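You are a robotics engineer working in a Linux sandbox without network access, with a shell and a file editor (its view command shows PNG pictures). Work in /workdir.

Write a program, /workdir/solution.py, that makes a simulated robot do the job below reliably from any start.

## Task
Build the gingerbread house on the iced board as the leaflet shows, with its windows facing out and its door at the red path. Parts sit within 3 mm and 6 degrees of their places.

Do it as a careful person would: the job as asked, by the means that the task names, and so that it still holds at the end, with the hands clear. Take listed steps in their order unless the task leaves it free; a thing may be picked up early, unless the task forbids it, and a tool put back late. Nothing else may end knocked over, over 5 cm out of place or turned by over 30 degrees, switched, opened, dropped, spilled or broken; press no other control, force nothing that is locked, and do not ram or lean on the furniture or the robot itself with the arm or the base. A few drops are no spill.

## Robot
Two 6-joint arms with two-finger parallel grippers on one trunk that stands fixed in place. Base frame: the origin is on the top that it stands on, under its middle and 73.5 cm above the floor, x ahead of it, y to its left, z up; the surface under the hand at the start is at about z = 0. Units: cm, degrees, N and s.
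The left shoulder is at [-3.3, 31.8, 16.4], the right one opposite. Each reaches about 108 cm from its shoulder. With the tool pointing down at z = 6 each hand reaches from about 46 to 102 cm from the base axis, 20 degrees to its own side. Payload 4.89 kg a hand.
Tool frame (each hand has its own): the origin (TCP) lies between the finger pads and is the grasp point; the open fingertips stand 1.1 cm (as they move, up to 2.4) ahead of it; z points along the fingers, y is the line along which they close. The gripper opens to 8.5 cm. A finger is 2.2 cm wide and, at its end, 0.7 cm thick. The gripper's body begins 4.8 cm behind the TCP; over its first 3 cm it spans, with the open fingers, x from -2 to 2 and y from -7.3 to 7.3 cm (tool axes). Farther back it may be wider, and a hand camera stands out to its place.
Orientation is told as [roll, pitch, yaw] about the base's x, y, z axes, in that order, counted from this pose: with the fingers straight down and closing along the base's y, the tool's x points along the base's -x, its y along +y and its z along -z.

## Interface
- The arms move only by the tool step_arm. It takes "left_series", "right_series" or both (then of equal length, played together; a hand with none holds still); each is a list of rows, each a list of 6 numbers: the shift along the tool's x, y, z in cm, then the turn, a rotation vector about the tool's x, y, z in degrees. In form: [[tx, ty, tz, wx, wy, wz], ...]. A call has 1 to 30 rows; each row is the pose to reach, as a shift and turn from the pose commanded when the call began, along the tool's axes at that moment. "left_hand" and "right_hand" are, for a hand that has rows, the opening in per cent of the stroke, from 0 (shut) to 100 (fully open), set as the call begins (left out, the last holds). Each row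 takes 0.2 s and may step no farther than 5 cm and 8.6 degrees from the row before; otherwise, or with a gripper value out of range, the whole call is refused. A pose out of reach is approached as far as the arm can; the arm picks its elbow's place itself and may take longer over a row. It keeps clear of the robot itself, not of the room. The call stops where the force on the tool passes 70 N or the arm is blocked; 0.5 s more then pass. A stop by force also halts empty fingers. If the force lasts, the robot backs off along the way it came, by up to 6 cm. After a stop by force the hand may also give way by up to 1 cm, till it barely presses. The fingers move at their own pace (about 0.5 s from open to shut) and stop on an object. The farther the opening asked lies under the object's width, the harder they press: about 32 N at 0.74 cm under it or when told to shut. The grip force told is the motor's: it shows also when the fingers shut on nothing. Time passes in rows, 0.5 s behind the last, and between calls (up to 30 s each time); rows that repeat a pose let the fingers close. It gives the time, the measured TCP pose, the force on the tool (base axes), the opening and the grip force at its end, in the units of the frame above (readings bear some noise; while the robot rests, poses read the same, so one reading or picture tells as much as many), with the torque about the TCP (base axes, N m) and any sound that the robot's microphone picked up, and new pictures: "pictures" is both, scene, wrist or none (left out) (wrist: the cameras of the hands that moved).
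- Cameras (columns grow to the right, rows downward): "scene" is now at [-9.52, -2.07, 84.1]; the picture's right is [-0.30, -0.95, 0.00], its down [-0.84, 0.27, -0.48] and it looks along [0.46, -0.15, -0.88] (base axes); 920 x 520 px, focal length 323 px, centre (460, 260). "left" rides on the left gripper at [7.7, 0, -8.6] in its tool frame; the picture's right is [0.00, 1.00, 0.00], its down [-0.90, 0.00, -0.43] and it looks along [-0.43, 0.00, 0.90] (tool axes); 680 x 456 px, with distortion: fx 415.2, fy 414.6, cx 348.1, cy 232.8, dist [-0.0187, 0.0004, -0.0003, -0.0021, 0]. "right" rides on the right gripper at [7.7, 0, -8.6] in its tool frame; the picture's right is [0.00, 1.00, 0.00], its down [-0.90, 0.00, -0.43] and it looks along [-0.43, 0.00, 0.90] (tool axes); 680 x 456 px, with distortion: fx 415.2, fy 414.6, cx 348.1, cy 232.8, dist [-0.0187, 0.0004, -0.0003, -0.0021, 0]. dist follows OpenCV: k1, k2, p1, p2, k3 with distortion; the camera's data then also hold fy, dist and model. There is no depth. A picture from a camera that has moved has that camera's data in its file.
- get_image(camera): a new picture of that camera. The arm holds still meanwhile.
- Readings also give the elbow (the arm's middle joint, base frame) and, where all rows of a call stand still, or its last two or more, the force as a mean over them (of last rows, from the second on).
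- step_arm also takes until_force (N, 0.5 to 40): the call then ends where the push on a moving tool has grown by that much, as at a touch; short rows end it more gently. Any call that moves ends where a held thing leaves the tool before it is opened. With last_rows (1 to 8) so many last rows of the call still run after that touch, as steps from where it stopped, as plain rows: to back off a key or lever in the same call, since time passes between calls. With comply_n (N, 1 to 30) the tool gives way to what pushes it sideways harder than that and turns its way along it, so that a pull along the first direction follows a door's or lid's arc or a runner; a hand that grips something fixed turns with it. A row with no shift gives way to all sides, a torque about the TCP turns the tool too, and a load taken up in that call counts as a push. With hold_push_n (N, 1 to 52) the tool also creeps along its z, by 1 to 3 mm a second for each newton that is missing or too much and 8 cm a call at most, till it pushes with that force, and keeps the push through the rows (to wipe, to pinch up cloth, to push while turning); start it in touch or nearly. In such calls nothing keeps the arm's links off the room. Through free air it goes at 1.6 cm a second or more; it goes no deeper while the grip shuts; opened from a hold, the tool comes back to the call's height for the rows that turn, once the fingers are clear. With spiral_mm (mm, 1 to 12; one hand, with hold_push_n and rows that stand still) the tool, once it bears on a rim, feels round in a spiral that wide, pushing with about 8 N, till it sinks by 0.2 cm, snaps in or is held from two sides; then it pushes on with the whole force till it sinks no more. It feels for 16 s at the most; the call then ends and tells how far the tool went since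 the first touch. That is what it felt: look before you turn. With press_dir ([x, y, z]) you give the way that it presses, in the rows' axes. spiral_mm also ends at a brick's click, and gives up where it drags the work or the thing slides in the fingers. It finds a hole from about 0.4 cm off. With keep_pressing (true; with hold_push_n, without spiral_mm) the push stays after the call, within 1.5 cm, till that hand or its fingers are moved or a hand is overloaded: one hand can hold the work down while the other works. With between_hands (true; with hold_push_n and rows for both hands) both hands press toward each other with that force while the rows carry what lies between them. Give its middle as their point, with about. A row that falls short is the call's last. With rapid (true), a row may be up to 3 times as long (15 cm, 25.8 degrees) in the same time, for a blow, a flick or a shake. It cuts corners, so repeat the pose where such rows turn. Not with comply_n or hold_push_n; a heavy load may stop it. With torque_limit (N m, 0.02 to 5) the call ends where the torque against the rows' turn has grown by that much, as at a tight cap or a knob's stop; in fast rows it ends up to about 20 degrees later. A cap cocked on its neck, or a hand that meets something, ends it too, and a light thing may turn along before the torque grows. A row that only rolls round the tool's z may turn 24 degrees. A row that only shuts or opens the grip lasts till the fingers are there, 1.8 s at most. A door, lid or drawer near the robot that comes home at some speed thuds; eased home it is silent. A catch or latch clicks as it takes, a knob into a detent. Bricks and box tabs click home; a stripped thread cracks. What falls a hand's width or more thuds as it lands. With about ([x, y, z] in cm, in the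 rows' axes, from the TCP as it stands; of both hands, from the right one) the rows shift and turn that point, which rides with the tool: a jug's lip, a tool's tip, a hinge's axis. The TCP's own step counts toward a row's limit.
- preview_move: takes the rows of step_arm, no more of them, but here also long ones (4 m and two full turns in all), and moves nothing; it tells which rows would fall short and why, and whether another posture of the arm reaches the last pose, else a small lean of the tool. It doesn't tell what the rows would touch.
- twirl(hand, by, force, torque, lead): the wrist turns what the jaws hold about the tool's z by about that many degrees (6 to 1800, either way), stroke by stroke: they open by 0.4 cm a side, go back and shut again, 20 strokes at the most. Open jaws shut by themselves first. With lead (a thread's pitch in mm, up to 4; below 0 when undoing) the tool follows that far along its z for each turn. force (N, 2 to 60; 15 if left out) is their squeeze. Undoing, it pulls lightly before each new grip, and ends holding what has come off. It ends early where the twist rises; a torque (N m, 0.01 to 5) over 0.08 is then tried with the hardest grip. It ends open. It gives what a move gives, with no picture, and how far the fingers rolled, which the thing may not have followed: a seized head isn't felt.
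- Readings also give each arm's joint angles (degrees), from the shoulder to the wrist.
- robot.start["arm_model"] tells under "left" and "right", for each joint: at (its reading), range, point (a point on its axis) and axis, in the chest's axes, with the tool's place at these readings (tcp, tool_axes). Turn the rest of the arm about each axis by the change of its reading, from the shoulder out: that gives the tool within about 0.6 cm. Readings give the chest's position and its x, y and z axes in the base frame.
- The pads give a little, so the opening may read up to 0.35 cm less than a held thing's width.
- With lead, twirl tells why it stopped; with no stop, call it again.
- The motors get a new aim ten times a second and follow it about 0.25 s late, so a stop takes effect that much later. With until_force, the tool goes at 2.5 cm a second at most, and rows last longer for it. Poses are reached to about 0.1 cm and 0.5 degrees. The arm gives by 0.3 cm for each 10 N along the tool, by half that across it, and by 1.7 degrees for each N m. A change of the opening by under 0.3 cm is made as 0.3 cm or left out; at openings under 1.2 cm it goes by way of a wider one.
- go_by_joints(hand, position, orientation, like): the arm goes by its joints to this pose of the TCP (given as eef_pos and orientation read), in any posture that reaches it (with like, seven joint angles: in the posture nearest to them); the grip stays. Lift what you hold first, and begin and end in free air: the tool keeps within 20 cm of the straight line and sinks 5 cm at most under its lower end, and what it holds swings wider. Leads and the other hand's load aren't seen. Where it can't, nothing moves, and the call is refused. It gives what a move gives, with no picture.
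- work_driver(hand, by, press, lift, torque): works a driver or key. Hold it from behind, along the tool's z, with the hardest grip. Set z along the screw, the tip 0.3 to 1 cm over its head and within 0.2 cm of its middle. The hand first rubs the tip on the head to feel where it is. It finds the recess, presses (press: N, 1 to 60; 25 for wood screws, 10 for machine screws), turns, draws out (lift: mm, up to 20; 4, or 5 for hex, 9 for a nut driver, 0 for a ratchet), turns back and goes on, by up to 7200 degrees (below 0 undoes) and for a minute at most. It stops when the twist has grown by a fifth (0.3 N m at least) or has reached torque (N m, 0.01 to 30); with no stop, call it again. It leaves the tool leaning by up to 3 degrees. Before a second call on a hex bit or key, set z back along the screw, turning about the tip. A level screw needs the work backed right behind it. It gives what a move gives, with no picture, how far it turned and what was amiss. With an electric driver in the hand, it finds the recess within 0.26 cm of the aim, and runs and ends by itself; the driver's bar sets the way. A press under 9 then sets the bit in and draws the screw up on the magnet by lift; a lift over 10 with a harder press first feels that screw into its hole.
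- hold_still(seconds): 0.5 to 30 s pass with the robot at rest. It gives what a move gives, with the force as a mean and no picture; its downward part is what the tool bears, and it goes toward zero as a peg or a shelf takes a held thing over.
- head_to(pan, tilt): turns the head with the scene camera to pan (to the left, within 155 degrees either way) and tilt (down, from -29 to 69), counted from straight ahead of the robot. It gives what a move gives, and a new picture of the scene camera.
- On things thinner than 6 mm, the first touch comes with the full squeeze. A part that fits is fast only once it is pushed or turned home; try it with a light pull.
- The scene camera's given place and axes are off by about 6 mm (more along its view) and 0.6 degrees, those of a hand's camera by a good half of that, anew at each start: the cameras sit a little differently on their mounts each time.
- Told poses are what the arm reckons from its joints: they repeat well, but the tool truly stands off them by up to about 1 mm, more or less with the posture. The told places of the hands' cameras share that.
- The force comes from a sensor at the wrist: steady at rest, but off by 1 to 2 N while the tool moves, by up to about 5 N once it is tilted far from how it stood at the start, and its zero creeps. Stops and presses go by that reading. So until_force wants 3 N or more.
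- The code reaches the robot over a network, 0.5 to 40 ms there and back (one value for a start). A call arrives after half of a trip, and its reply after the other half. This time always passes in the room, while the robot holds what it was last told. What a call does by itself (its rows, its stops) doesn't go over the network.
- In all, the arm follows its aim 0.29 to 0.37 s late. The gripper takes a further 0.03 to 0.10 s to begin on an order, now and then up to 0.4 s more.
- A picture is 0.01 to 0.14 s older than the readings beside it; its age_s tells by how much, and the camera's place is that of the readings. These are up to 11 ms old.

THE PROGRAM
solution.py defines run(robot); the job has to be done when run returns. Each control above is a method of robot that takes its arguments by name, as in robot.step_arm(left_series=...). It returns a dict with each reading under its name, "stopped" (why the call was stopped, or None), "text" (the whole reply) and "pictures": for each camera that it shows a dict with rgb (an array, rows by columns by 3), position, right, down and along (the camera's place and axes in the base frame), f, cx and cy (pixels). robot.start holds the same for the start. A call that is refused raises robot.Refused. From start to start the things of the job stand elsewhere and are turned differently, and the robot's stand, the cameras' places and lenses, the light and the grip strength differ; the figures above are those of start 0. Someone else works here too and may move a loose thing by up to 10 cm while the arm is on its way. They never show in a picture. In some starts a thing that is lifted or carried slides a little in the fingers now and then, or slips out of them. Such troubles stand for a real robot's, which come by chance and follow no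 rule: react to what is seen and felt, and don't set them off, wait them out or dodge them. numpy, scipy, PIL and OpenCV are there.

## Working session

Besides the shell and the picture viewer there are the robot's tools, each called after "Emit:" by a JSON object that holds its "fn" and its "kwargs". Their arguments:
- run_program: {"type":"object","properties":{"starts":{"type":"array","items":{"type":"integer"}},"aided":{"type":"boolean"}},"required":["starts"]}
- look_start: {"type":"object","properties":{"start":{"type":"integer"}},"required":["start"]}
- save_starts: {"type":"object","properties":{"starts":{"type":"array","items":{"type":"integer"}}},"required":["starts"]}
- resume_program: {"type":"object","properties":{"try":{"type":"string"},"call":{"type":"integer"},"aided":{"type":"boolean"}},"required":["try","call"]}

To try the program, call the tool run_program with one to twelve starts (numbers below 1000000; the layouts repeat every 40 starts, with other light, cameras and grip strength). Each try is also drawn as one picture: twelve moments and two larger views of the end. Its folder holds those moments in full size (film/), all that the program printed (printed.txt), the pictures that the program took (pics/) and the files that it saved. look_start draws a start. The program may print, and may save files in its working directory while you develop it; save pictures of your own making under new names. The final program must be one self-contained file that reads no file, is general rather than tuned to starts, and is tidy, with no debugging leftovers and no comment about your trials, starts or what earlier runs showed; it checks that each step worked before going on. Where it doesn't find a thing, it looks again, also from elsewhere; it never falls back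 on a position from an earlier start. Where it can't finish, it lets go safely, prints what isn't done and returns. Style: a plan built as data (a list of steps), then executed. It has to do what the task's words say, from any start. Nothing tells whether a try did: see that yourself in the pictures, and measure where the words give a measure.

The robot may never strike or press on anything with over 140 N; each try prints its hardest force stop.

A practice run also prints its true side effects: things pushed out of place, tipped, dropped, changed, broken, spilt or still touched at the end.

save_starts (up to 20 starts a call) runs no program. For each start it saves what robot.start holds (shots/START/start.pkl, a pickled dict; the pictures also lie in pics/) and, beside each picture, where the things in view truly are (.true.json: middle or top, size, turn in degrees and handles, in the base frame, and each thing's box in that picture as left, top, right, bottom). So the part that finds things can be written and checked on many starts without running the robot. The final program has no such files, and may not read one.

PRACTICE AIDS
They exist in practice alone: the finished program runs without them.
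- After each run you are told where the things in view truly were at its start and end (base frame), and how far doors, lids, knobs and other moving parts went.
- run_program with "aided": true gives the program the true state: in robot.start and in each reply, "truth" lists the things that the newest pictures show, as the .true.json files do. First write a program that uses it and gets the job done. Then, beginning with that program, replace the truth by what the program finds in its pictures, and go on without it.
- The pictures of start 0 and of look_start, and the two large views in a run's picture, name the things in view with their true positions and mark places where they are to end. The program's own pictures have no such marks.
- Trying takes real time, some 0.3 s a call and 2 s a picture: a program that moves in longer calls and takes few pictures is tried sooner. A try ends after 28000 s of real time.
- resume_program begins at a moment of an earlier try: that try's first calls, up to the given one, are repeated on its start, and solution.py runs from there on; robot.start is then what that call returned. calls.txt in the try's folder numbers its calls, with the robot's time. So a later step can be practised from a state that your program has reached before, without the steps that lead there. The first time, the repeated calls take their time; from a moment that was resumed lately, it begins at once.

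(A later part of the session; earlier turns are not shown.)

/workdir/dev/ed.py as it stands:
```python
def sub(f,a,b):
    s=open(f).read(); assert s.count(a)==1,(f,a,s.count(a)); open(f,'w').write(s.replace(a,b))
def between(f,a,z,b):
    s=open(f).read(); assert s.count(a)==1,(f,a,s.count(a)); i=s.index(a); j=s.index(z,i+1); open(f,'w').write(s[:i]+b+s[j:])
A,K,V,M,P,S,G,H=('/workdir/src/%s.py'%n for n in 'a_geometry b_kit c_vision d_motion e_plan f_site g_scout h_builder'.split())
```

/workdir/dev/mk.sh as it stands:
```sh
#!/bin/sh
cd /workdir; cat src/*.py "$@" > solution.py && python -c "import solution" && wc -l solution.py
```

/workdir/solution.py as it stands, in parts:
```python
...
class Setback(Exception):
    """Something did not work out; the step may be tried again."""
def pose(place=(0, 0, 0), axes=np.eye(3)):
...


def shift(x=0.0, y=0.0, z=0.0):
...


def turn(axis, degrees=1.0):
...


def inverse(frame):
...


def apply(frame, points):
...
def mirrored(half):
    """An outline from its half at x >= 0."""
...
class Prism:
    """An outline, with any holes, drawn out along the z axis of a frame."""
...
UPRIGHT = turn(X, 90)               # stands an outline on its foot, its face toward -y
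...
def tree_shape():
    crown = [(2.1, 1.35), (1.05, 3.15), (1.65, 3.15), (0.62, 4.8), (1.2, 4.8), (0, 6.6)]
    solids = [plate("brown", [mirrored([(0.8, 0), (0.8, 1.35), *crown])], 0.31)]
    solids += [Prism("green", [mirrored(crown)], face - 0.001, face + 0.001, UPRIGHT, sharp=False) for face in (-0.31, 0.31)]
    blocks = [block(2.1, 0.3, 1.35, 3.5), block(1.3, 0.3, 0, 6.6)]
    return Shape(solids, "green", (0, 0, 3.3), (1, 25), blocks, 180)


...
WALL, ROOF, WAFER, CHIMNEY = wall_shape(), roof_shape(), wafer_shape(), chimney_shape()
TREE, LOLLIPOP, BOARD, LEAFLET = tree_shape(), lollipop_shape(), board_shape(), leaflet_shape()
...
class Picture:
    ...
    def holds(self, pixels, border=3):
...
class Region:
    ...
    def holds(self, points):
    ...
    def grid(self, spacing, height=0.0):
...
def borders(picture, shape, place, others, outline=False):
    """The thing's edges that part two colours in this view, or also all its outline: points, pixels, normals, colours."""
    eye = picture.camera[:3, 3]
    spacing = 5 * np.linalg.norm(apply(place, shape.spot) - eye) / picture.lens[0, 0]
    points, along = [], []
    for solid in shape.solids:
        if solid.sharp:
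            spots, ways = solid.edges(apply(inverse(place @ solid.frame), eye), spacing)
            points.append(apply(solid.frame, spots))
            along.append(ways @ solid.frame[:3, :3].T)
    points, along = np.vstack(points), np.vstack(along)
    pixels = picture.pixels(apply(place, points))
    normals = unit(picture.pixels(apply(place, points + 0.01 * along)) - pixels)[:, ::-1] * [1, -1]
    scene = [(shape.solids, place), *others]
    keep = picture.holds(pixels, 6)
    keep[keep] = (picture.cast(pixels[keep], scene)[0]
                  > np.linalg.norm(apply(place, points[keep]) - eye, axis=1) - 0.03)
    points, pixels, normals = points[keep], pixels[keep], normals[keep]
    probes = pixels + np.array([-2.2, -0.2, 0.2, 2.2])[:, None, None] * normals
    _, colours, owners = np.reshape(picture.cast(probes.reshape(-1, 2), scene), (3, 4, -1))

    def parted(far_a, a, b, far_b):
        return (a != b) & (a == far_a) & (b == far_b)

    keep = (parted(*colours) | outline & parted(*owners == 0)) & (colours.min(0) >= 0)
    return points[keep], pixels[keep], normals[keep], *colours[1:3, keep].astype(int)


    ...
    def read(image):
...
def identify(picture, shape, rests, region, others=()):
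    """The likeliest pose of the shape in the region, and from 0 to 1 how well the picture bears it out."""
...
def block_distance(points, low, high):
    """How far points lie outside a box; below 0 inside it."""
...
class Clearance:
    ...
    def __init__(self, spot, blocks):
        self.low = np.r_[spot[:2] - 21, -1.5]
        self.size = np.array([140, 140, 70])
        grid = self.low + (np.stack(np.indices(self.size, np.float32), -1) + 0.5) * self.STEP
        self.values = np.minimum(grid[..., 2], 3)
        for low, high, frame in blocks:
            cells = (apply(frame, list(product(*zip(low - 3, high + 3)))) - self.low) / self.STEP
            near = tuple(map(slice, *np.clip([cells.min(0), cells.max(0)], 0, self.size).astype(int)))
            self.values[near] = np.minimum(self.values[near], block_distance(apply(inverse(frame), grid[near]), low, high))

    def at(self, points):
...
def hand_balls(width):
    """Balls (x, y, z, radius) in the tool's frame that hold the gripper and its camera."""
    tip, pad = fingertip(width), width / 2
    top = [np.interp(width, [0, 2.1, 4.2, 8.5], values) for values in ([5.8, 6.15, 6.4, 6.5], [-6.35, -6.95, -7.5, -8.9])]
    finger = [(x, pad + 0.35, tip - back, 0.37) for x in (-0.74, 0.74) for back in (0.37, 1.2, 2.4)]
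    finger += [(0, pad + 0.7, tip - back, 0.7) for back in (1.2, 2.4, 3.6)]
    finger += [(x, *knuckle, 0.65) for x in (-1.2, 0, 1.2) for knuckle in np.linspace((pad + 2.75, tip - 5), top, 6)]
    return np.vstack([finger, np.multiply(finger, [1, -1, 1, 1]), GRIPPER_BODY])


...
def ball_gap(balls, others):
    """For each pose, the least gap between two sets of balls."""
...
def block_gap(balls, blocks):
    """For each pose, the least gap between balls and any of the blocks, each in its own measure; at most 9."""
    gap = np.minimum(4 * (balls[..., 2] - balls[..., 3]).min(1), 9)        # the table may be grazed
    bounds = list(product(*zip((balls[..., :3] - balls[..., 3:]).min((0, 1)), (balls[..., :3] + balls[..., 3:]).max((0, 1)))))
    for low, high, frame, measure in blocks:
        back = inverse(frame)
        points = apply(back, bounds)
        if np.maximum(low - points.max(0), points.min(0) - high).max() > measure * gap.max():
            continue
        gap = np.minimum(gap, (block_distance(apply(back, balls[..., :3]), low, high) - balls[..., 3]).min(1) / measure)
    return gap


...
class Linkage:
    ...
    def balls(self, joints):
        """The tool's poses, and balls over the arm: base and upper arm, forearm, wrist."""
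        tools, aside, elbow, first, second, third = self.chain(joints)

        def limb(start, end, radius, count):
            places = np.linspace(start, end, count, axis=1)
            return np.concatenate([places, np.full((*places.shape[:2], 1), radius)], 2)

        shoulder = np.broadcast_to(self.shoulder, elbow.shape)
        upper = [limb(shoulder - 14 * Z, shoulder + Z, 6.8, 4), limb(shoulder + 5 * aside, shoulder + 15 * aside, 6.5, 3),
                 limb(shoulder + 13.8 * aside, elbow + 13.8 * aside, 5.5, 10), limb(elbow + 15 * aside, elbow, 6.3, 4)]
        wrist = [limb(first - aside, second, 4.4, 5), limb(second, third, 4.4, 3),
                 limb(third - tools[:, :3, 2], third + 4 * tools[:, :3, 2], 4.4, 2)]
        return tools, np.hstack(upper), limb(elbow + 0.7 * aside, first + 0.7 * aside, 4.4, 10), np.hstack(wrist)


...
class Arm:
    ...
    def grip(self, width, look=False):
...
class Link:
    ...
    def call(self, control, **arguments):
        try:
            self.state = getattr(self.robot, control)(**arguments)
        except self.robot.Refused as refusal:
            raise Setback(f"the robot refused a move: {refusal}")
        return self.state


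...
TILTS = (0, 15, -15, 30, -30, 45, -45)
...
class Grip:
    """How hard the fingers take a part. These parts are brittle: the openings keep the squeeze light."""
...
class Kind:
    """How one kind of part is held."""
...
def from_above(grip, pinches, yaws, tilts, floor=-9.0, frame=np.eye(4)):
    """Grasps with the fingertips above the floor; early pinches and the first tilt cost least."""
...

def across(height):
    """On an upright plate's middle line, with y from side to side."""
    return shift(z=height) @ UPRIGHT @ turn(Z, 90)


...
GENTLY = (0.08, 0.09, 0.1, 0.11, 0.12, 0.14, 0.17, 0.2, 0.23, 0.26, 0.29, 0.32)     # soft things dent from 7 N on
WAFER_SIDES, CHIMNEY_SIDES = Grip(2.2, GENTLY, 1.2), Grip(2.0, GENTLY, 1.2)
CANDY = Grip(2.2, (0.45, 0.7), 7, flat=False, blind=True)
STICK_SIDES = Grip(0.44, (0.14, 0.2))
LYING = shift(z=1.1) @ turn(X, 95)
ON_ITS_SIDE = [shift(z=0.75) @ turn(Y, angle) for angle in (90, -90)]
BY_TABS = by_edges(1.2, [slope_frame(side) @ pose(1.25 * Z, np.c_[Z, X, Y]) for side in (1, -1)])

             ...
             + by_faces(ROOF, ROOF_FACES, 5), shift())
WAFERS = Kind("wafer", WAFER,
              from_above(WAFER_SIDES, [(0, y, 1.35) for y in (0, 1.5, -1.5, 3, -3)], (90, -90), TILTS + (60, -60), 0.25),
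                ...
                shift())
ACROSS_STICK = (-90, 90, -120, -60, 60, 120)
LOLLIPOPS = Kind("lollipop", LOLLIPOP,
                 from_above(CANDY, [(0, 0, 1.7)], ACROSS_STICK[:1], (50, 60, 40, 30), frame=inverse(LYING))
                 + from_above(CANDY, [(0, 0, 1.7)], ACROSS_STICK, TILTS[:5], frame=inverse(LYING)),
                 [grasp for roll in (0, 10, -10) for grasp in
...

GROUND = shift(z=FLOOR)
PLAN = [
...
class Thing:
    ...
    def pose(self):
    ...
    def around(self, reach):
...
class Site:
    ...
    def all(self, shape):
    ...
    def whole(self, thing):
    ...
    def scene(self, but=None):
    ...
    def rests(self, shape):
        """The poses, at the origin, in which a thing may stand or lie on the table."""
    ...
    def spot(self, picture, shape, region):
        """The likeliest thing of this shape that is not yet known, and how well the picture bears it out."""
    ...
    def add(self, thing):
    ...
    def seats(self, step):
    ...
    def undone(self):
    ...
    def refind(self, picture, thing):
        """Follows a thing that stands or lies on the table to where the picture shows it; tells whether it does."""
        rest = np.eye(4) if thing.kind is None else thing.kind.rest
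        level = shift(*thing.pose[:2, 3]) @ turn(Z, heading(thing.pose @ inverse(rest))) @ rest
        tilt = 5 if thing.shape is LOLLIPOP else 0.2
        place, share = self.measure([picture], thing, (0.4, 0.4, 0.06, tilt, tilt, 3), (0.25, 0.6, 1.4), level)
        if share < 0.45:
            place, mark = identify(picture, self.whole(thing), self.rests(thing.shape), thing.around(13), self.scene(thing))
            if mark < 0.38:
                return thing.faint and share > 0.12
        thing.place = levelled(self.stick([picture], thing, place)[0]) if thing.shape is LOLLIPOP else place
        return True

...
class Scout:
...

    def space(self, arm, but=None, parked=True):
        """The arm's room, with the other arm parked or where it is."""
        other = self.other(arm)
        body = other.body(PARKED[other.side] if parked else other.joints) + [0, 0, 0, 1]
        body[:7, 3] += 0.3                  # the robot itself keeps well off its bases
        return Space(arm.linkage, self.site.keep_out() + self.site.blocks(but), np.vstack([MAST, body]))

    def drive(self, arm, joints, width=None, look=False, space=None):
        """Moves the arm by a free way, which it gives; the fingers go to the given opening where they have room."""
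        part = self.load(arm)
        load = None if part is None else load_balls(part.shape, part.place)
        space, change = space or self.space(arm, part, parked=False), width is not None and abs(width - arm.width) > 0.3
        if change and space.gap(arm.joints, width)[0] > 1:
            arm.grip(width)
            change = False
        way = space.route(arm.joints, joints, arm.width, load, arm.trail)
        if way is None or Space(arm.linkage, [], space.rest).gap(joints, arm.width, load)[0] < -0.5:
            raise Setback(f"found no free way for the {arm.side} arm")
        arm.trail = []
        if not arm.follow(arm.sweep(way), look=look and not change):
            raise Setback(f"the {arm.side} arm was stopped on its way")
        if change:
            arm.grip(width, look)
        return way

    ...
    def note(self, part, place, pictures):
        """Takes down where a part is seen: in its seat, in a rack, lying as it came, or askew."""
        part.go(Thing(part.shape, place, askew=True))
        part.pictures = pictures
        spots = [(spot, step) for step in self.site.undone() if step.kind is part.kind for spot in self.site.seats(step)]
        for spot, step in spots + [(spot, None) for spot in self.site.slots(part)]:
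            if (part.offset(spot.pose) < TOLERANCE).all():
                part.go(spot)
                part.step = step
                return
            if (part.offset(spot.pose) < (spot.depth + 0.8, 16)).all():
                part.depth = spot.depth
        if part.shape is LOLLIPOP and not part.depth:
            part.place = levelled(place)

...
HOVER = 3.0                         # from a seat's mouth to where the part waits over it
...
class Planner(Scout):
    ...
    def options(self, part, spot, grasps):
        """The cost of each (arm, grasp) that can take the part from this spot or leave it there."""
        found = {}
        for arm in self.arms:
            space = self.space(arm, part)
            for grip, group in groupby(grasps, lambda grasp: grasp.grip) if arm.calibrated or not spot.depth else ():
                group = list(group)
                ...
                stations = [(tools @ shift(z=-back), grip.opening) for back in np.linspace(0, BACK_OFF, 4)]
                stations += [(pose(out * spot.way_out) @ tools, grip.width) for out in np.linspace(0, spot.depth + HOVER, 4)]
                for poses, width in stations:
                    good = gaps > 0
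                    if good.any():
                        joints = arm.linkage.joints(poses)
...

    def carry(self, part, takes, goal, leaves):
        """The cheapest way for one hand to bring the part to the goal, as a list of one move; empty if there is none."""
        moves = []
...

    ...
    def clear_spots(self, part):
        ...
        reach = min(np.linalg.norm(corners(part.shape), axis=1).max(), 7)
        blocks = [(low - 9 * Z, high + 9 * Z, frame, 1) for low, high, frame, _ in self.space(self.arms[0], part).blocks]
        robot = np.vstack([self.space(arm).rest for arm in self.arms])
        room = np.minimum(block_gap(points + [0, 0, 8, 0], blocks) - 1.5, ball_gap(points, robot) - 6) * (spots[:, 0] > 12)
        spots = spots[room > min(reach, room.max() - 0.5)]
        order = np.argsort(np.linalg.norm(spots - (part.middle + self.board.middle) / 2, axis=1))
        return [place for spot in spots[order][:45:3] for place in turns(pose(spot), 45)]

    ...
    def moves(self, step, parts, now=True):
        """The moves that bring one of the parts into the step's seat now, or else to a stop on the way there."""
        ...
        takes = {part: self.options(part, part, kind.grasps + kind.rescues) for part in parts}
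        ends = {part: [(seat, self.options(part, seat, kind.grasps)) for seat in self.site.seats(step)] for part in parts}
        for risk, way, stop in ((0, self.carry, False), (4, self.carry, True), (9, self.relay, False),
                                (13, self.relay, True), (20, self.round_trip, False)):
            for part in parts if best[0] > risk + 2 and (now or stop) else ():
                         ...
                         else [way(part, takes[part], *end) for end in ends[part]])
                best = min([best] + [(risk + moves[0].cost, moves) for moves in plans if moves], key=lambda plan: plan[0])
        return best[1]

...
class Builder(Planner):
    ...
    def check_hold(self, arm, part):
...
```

```bash
cd /workdir; sed -n 236,395p src/h_builder.py; awk 'length>120{print FILENAME":"FNR": "length}' src/*.py
```

```text
class Builder(Planner):
    """Takes parts and sets them in."""

    def sight(self, picture, part):
        """Brings the part's pose up to date; tells whether the picture shows it."""
        if isinstance(part.holder, Arm):
            picture.cover = picture.cover + part.holder.cover()
            self.gauge(part.holder, part, [picture])
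        elif part.askew:
            part.pictures = part.pictures[-4:] + [picture]
            place, _ = self.site.measure(part.pictures, part, (0.2, 0.2, 0.2, 2, 2, 2), (0.3, 0.8))
            part.put(place)
            part.lost = self.site.measure([picture], part, (0.1, 0.1, 0.1, 1, 1, 1), (0.25,))[1] < 0.25
            return not part.lost
        elif part.holder is not None:
            if not self.site.refind(picture, part.holder):
                self.relocate(part.holder)
                return False
            place, share = self.site.measure([picture], part, (0.15, 0.05, 0.02, 0.4, 0.1, 0.4), (0.25,))
            if share > 0.42:
                part.put(place)
        elif not self.site.refind(picture, part):
            self.relocate(part)
            return False
        return True

    def close_in(self, arm, part, grasp):
        """Brings the open fingers round the part, looking again at each stage; False if it has moved."""
        picture = self.travel(arm, part.pose @ grasp.place @ shift(z=-BACK_OFF), grasp.grip.opening)
        for back, leeway, pace in ((3.6, 1.5, 1.0), (0, 0.3, 0.3), (0, 0.4, 0.2)):
            before, last = part.pose, pace < 0.3
            if not self.sight(picture, part) or (part.offset(before) > (leeway, 12)).any():
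                return False
            if self.space(arm, part).gap(arm.linkage.joints(part.pose @ grasp.place), grasp.grip.opening)[0] < -0.3:
                return False
            if not arm.follow(arm.line(part.pose @ grasp.place @ shift(z=-back), pace), look=not last, until_force=4):
                arm.back_off(5)
                raise Setback(f"the hand touched something on its way to the {part.kind.name}")
            picture = None if last else arm.picture()
        return True

    def take(self, arm, part, grasp):
        """Grips the part and lifts it, or takes it over from the other hand; False if it has moved."""
        grip, giver = grasp.grip, part.holder
        if not self.close_in(arm, part, grasp):
            return False
        for squeeze in grip.squeezes:
            arm.grip(max(grip.width + 0.4, 1.3))
            arm.grip(grip.width - squeeze)
            if arm.reading("finger_force") >= grip.hold:
                break
        else:
            self.let_go(arm, grip)
            part.lost = not isinstance(giver, Arm)
            raise Setback(f"the fingers found no hold on the {part.kind.name}")
        off = to_row(inverse(arm.tool) @ part.pose @ grasp.place) * grip.play
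        lift, before = (part.depth + HOVER) * part.way_out, part.grasp
        part.go(part.at(from_row(off) @ inverse(grasp.place), arm))
        part.grasp = grasp
        if isinstance(giver, Arm):
            self.let_go(giver, before.grip)
        else:
            arm.follow(arm.line(pose(lift) @ arm.tool, 0.6))
        self.check_hold(arm, part)
        return True

    def check_hold(self, arm, part):
        if not arm.holds(part.grasp.grip):
            raise Setback(f"the {part.kind.name} slipped out of the fingers")

    def gauge(self, arm, part, pictures, least=0.0, most=np.inf):
        """Follows any slide of the held part, within these bounds, that the pictures show; False if they miss it."""
        pinch, others = arm.tool @ shift(z=PINCH), self.site.scene(part)
        pinch = pinch @ turn(Y, np.degrees(np.arctan2(-pinch[2, 0], -pinch[2, 2])))         # its z points downhill
        if part.shape in SMALL:
            place, share = trace(part.shape, pictures, part.pose, pinch, (0.21, 0, 1.51, 0, 14, 0), others, 1.0)
        else:
            place, share = fit_held(part.shape, pictures, part.pose, pinch, part.grasp.grip, others)
        if part.shape is LOLLIPOP:          # it turns every way between the pads
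            (place, share), least = self.site.stick(pictures, part, place), 0
        moved = apply(place, corners(part.shape)) - apply(part.pose, corners(part.shape))
        if share > 0.45 and least < np.linalg.norm(moved, axis=1).max() < most:
            part.put(place)
        return share > 0.3

    def post_watcher(self, arm, part, goal):
        """Brings the free hand to where it sees the held part; gives that arm, or None if it cannot."""
        watcher, space = self.other(arm), self.watch_room(arm, part, goal)
        for view in self.lookouts(arm, part, goal, space)[:9:2]:
            with suppress(Setback):
                watcher.trail = self.drive(watcher, watcher.linkage.joints(view)[0], STROKE, True, space)
                return watcher
        return None

    def show(self, arm, part, seat):
        """Holds the part out where the other hand's camera can tell how it sits in the fingers, and brings it back."""
        for tool in self.showing(arm, part)[:9:4]:
            self.travel(arm, tool)
            watcher = self.post_watcher(arm, part, part.pose)
            if watcher is not None:
                self.gauge(arm, part, self.pictures(arm, watcher, seat), 0.2)
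                break
        self.hover(arm, part, seat)

    def pictures(self, arm, watcher, seat):
        """What the watching hand's camera shows, if there is one, and the working hand's."""
        if watcher is None:
            return [arm.picture()]
        watched, own = watcher.picture(), arm.picture()
        watched.cover = watched.cover + arm.cover()
        if seat.shape in SMALL and seat.holder is self.board:       # these seats have no lead-in
            self.board.place = self.site.seen([watched, own], self.board)
        return [self.site.aligned(watched, seat.holder), own]

    def let_go(self, arm, grip):
        """Opens the fingers by stages, so that the part is not jolted, and draws the hand back."""
        for width in (grip.width - 0.2, grip.width + 0.15) if grip is CANDY else ():
            arm.grip(width)
        arm.grip(min(grip.width + 1.4, STROKE))
        arm.back_off(BACK_OFF)

    def lower(self, arm, part, goal, way, heights):
        """Lowers the part through these heights over the goal, up to a touch; gives the height that is left."""
        if not arm.follow([pose(height * way) @ goal @ inverse(part.place) for height in heights], until_force=TOUCH):
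            self.check_hold(arm, part)
            arm.follow([pose(0.12 * way) @ arm.tool] * 2)
        return (part.pose[:3, 3] - goal[:3, 3]) @ way

    def lay_down(self, arm, part, spot):
        self.travel(arm, shift(z=HOVER) @ spot.pose @ inverse(part.place))
        self.check_hold(arm, part)
        self.lower(arm, part, spot.pose, Z, creep(0.0))
        part.go(spot)
        part.lost = spot.askew or part.shape is LOLLIPOP          # that may roll
        self.let_go(arm, part.grasp.grip)

    def hover(self, arm, part, seat):
        """Brings the part over its seat, and makes sure where that is."""
        for _ in range(3):
            before = seat.pose
            picture = self.travel(arm, self.waiting(arm, part, seat))
            self.check_hold(arm, part)
            if self.site.refind(picture, seat.holder) and apart(before, seat.pose)[0] < 0.6:
                return
        seat.holder.lost = True
        raise Setback(f"the {part.kind.name}'s seat is out of sight")

    def plumb(self, arm, part, seat, across):
        """Feels how low the held part hangs, by setting it on the rim beside its seat."""
        rim = max((part.at(pose(side * across) @ seat.pose @ shift(z=seat.depth)) for side in (0.7, -0.7)),
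                  key=partial(self.leeway, arm, part)).pose
        self.poise(arm, part, rim, HOVER)
        left = self.lower(arm, part, rim, seat.way_out, np.linspace(HOVER, 0.1, 29))
        part.put(pose((0.1 - left) * seat.way_out) @ part.pose)
        self.poise(arm, part, rim, HOVER)

    def set_in(self, arm, part, seat):
        """Sets the held part into its seat on the board or in a rack, feeling for the way in; gives pictures of it."""
        self.hover(arm, part, seat)
        watcher, grip, plumbed = self.post_watcher(arm, part, seat.pose), part.grasp.grip, False
src/b_kit.py:111: 125
src/c_vision.py:181: 122
src/c_vision.py:432: 123
src/d_motion.py:19: 122
src/d_motion.py:49: 126
src/d_motion.py:115: 122
src/e_plan.py:123: 121
src/e_plan.py:125: 128
src/e_plan.py:129: 123
src/e_plan.py:136: 131
src/f_site.py:196: 124
src/g_scout.py:177: 121
src/h_builder.py:37: 125
src/h_builder.py:50: 121
src/h_builder.py:110: 121
src/h_builder.py:112: 123
src/h_builder.py:150: 122
src/h_builder.py:156: 122
```

```bash
cd /workdir; cp -r src src_bak_0450; cat > /tmp/e.py <<'EOF'
exec(open('/workdir/dev/ed.py').read())
sub(K, '''    solids += [Prism("green", [mirrored(crown)], face - 0.001, face + 0.001, UPRIGHT, sharp=False) for face in (-0.31, 0.31)]
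''', '''    solids += [Prism("green", [mirrored(crown)], face - 0.001, face + 0.001, UPRIGHT, sharp=False)
               for face in (-0.31, 0.31)]
''')
sub(V, '''"""The thing's edges that part two colours in this view, or also all its outline: points, pixels, normals, colours."""''',
 '''"""Edges that part two colours in this view, or also all of the outline: points, pixels, normals, colours."""''')
sub(V, '''            self.values[near] = np.minimum(self.values[near], block_distance(apply(inverse(frame), grid[near]), low, high))
''', '''            distance = block_distance(apply(inverse(frame), grid[near]), low, high)
            self.values[near] = np.minimum(self.values[near], distance)
''')
sub(M, '''    top = [np.interp(width, [0, 2.1, 4.2, 8.5], values) for values in ([5.8, 6.15, 6.4, 6.5], [-6.35, -6.95, -7.5, -8.9])]
''', '''    top = [np.interp(width, [0, 2.1, 4.2, 8.5], values)
           for values in ([5.8, 6.15, 6.4, 6.5], [-6.35, -6.95, -7.5, -8.9])]
''')
sub(M, '''    bounds = list(product(*zip((balls[..., :3] - balls[..., 3:]).min((0, 1)), (balls[..., :3] + balls[..., 3:]).max((0, 1)))))
''', '''    middles, radii = balls[..., :3], balls[..., 3:]
    bounds = list(product(*zip((middles - radii).min((0, 1)), (middles + radii).max((0, 1)))))
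''')
sub(M, '''(block_distance(apply(back, balls[..., :3]), low, high) - balls[..., 3]).min(1) / measure)''',
 '''(block_distance(apply(back, middles), low, high) - radii[..., 0]).min(1) / measure)''')
sub(M, '''        upper = [limb(shoulder - 14 * Z, shoulder + Z, 6.8, 4), limb(shoulder + 5 * aside, shoulder + 15 * aside, 6.5, 3),
                 limb(shoulder + 13.8 * aside, elbow + 13.8 * aside, 5.5, 10), limb(elbow + 15 * aside, elbow, 6.3, 4)]
''', '''        upper = [limb(shoulder - 14 * Z, shoulder + Z, 6.8, 4),
                 limb(shoulder + 5 * aside, shoulder + 15 * aside, 6.5, 3),
                 limb(shoulder + 13.8 * aside, elbow + 13.8 * aside, 5.5, 10),
                 limb(elbow + 15 * aside, elbow, 6.3, 4)]
''')
between(P, 'WAFERS = Kind(', 'GROUND = ', '''OVERTURNED = shift(z=1.5) @ turn(Y, 180)
WAFERS = Kind("wafer", WAFER, along_wafer((0, 1.5, -1.5, 3, -3), TILTS + (60, -60)),
              along_wafer((4.8, -4.8), (45, -45, 60, -60, 72, -72)) + along_wafer((0, 3, -3), TILTS, OVERTURNED)
              + [grasp for frame in ON_ITS_SIDE
                 for grasp in from_above(WAFER_FACES, [(0, 4, 0.3), (0, -4, 0.3)], (90, -90), TILTS, frame=frame)],
              shift())
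CHIMNEYS = Kind("chimney", CHIMNEY, from_above(CHIMNEY_SIDES, [(0, 0, 1.95)], range(0, 360, 90), TILTS),
                from_above(CHIMNEY_SIDES, [(0, 0, 1.3)], range(0, 360, 90),
                           (90, -90, 60, -60, 120, -120, 150, -150, 180)), shift())
LOLLIPOPS = Kind("lollipop", LOLLIPOP,
                 by_candy(ACROSS_STICK[:1], (50, 60, 40, 30)) + by_candy(ACROSS_STICK, TILTS[:5]),
                 [grasp for roll in (0, 10, -10) for grasp in by_candy(ACROSS_STICK, TILTS + (60, -60, 72, -72), roll)]
                 + from_above(STICK_SIDES, [(0, y, z) for z in (0.65, 0.92) for y in (3.0, 3.5, 4.0)], (90, -90),
                              TILTS[:5], frame=turn(X, -90)), LYING)

''')
sub(P, '''OVERTURNED = shift(z=1.5) @ turn(Y, 180)
WAFERS''', 'WAFERS')
sub(P, '''WAFER_SIDES, CHIMNEY_SIDES = Grip(2.2, GENTLY, 1.2), Grip(2.0, GENTLY, 1.2)
''', '''WAFER_SIDES, WAFER_FACES, CHIMNEY_SIDES = (Grip(width, GENTLY, 1.2) for width in (2.2, 1.5, 2.0))
''')
sub(P, '''ON_ITS_SIDE = [shift(z=0.75) @ turn(Y, angle) for angle in (90, -90)]
''', '''ACROSS_STICK = (-90, 90, -120, -60, 60, 120)
ON_ITS_SIDE = [shift(z=0.75) @ turn(Y, angle) for angle in (90, -90)]
OVERTURNED = shift(z=1.5) @ turn(Y, 180)
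''')
sub(P, '''def across(height):''', '''def along_wafer(places, tilts, frame=np.eye(4)):
    return from_above(WAFER_SIDES, [(0, y, 1.35) for y in places], (90, -90), tilts, 0.25, frame)


def by_candy(yaws, tilts, roll=0):
    return from_above(CANDY, [(0, 0, 1.7)], yaws, tilts, frame=turn(Z, roll) @ inverse(LYING))


def across(height):''')
sub(S, '''            place, mark = identify(picture, self.whole(thing), self.rests(thing.shape), thing.around(13), self.scene(thing))
''', '''            place, mark = identify(picture, self.whole(thing), self.rests(thing.shape), thing.around(13),
                                   self.scene(thing))
''')
sub(G, '''        spots = [(spot, step) for step in self.site.undone() if step.kind is part.kind for spot in self.site.seats(step)]
''', '''        steps = [step for step in self.site.undone() if step.kind is part.kind]
        spots = [(spot, step) for step in steps for spot in self.site.seats(step)]
''')
sub(H, '''                stations += [(pose(out * spot.way_out) @ tools, grip.width) for out in np.linspace(0, spot.depth + HOVER, 4)]
''', '''                stations += [(pose(out * spot.way_out) @ tools, grip.width)
                             for out in np.linspace(0, spot.depth + HOVER, 4)]
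''')
sub(H, '''"""The cheapest way for one hand to bring the part to the goal, as a list of one move; empty if there is none."""''',
 '''"""The cheapest way for one hand to bring the part to the goal, as a list of one move; else empty."""''')
sub(H, '''        blocks = [(low - 9 * Z, high + 9 * Z, frame, 1) for low, high, frame, _ in self.space(self.arms[0], part).blocks]
        robot = np.vstack([self.space(arm).rest for arm in self.arms])
        room = np.minimum(block_gap(points + [0, 0, 8, 0], blocks) - 1.5, ball_gap(points, robot) - 6) * (spots[:, 0] > 12)
''', '''        blocks = [(low - 9 * Z, high + 9 * Z, frame, 1)
                  for low, high, frame, _ in self.space(self.arms[0], part).blocks]
        robot = np.vstack([self.space(arm).rest for arm in self.arms])
        room = np.minimum(block_gap(points + [0, 0, 8, 0], blocks) - 1.5, ball_gap(points, robot) - 6)
        room *= spots[:, 0] > 12
''')
sub(H, '''        ends = {part: [(seat, self.options(part, seat, kind.grasps)) for seat in self.site.seats(step)] for part in parts}
''', '''        ends = {part: [(seat, self.options(part, seat, kind.grasps)) for seat in self.site.seats(step)]
                for part in parts}
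''')
sub(H, '''                best = min([best] + [(risk + moves[0].cost, moves) for moves in plans if moves], key=lambda plan: plan[0])
''', '''                plans = [(risk + moves[0].cost, moves) for moves in plans if moves]
                best = min([best, *plans], key=lambda plan: plan[0])
''')
sub(M, '''            raise Setback(f"the robot refused a move: {refusal}")''', '''            raise Setback(f"the robot refused a move: {refusal}") from refusal''')
sub(G, '''            raise Setback(f"the {arm.side} arm was stopped on its way")
''', '''            self.check_hold(arm, part)
            raise Setback(f"the {arm.side} arm was stopped on its way")
''')
sub(H, '''    def check_hold(self, arm, part):
        if not arm.holds(part.grasp.grip):
            raise Setback(f"the {part.kind.name} slipped out of the fingers")

''', '')
sub(G, '''    def space(self, arm, but=None, parked=True):''', '''    def check_hold(self, arm, part):
        if part is not None and not arm.holds(part.grasp.grip):
            raise Setback(f"the {part.kind.name} slipped out of the fingers")

    def space(self, arm, but=None, parked=True):''')
EOF
python /tmp/e.py; awk 'length>120{print FILENAME":"FNR": "length}' src/*.py
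cat src_bak_0450/*.py > /tmp/old_sol.py; dev/mk.sh
cat > /tmp/cmp.py <<'EOF'
import sys; sys.path[:0]=['/tmp','/workdir']
import old_sol as o, solution as s, numpy as np
for a,b in zip(o.PLAN,s.PLAN):
    ga,gb=a.kind.grasps+a.kind.rescues,b.kind.grasps+b.kind.rescues
    print(a.name,len(a.kind.grasps),len(b.kind.grasps),len(ga),len(gb),all(np.allclose(x.place,y.place) and x.cost==y.cost and x.grip.width==y.grip.width and x.grip.squeezes==y.grip.squeezes for x,y in zip(ga,gb)))
import ast,re
src=open('/workdir/solution.py').read(); t=ast.parse(src)
names=set()
for n in ast.walk(t):
    if isinstance(n,(ast.FunctionDef,ast.ClassDef)): names.add(n.name)
    if isinstance(n,(ast.Import,ast.ImportFrom)): names|={a.asname or a.name for a in n.names}
    if isinstance(n,ast.Name) and isinstance(n.ctx,ast.Store): names.add(n.id)
    if isinstance(n,ast.Attribute) and isinstance(n.ctx,ast.Store): names.add(n.attr)
    if isinstance(n,ast.arg): names.add(n.arg)
print([n for n in names if len(re.findall(r'\b'+n+r'\b',src))<2])
EOF
python /tmp/cmp.py
```

```text
2364 solution.py
left wall 56 56 404 404 True
right wall 56 56 404 404 True
window gable 28 28 254 254 True
door gable 42 42 272 272 True
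left roof 120 120 416 416 True
right roof 120 120 416 416 True
ridge wafer 90 90 212 212 True
chimney 28 28 64 64 True
left tree 28 28 232 232 True
right tree 28 28 232 232 True
lollipop 34 34 292 292 True
[]
```

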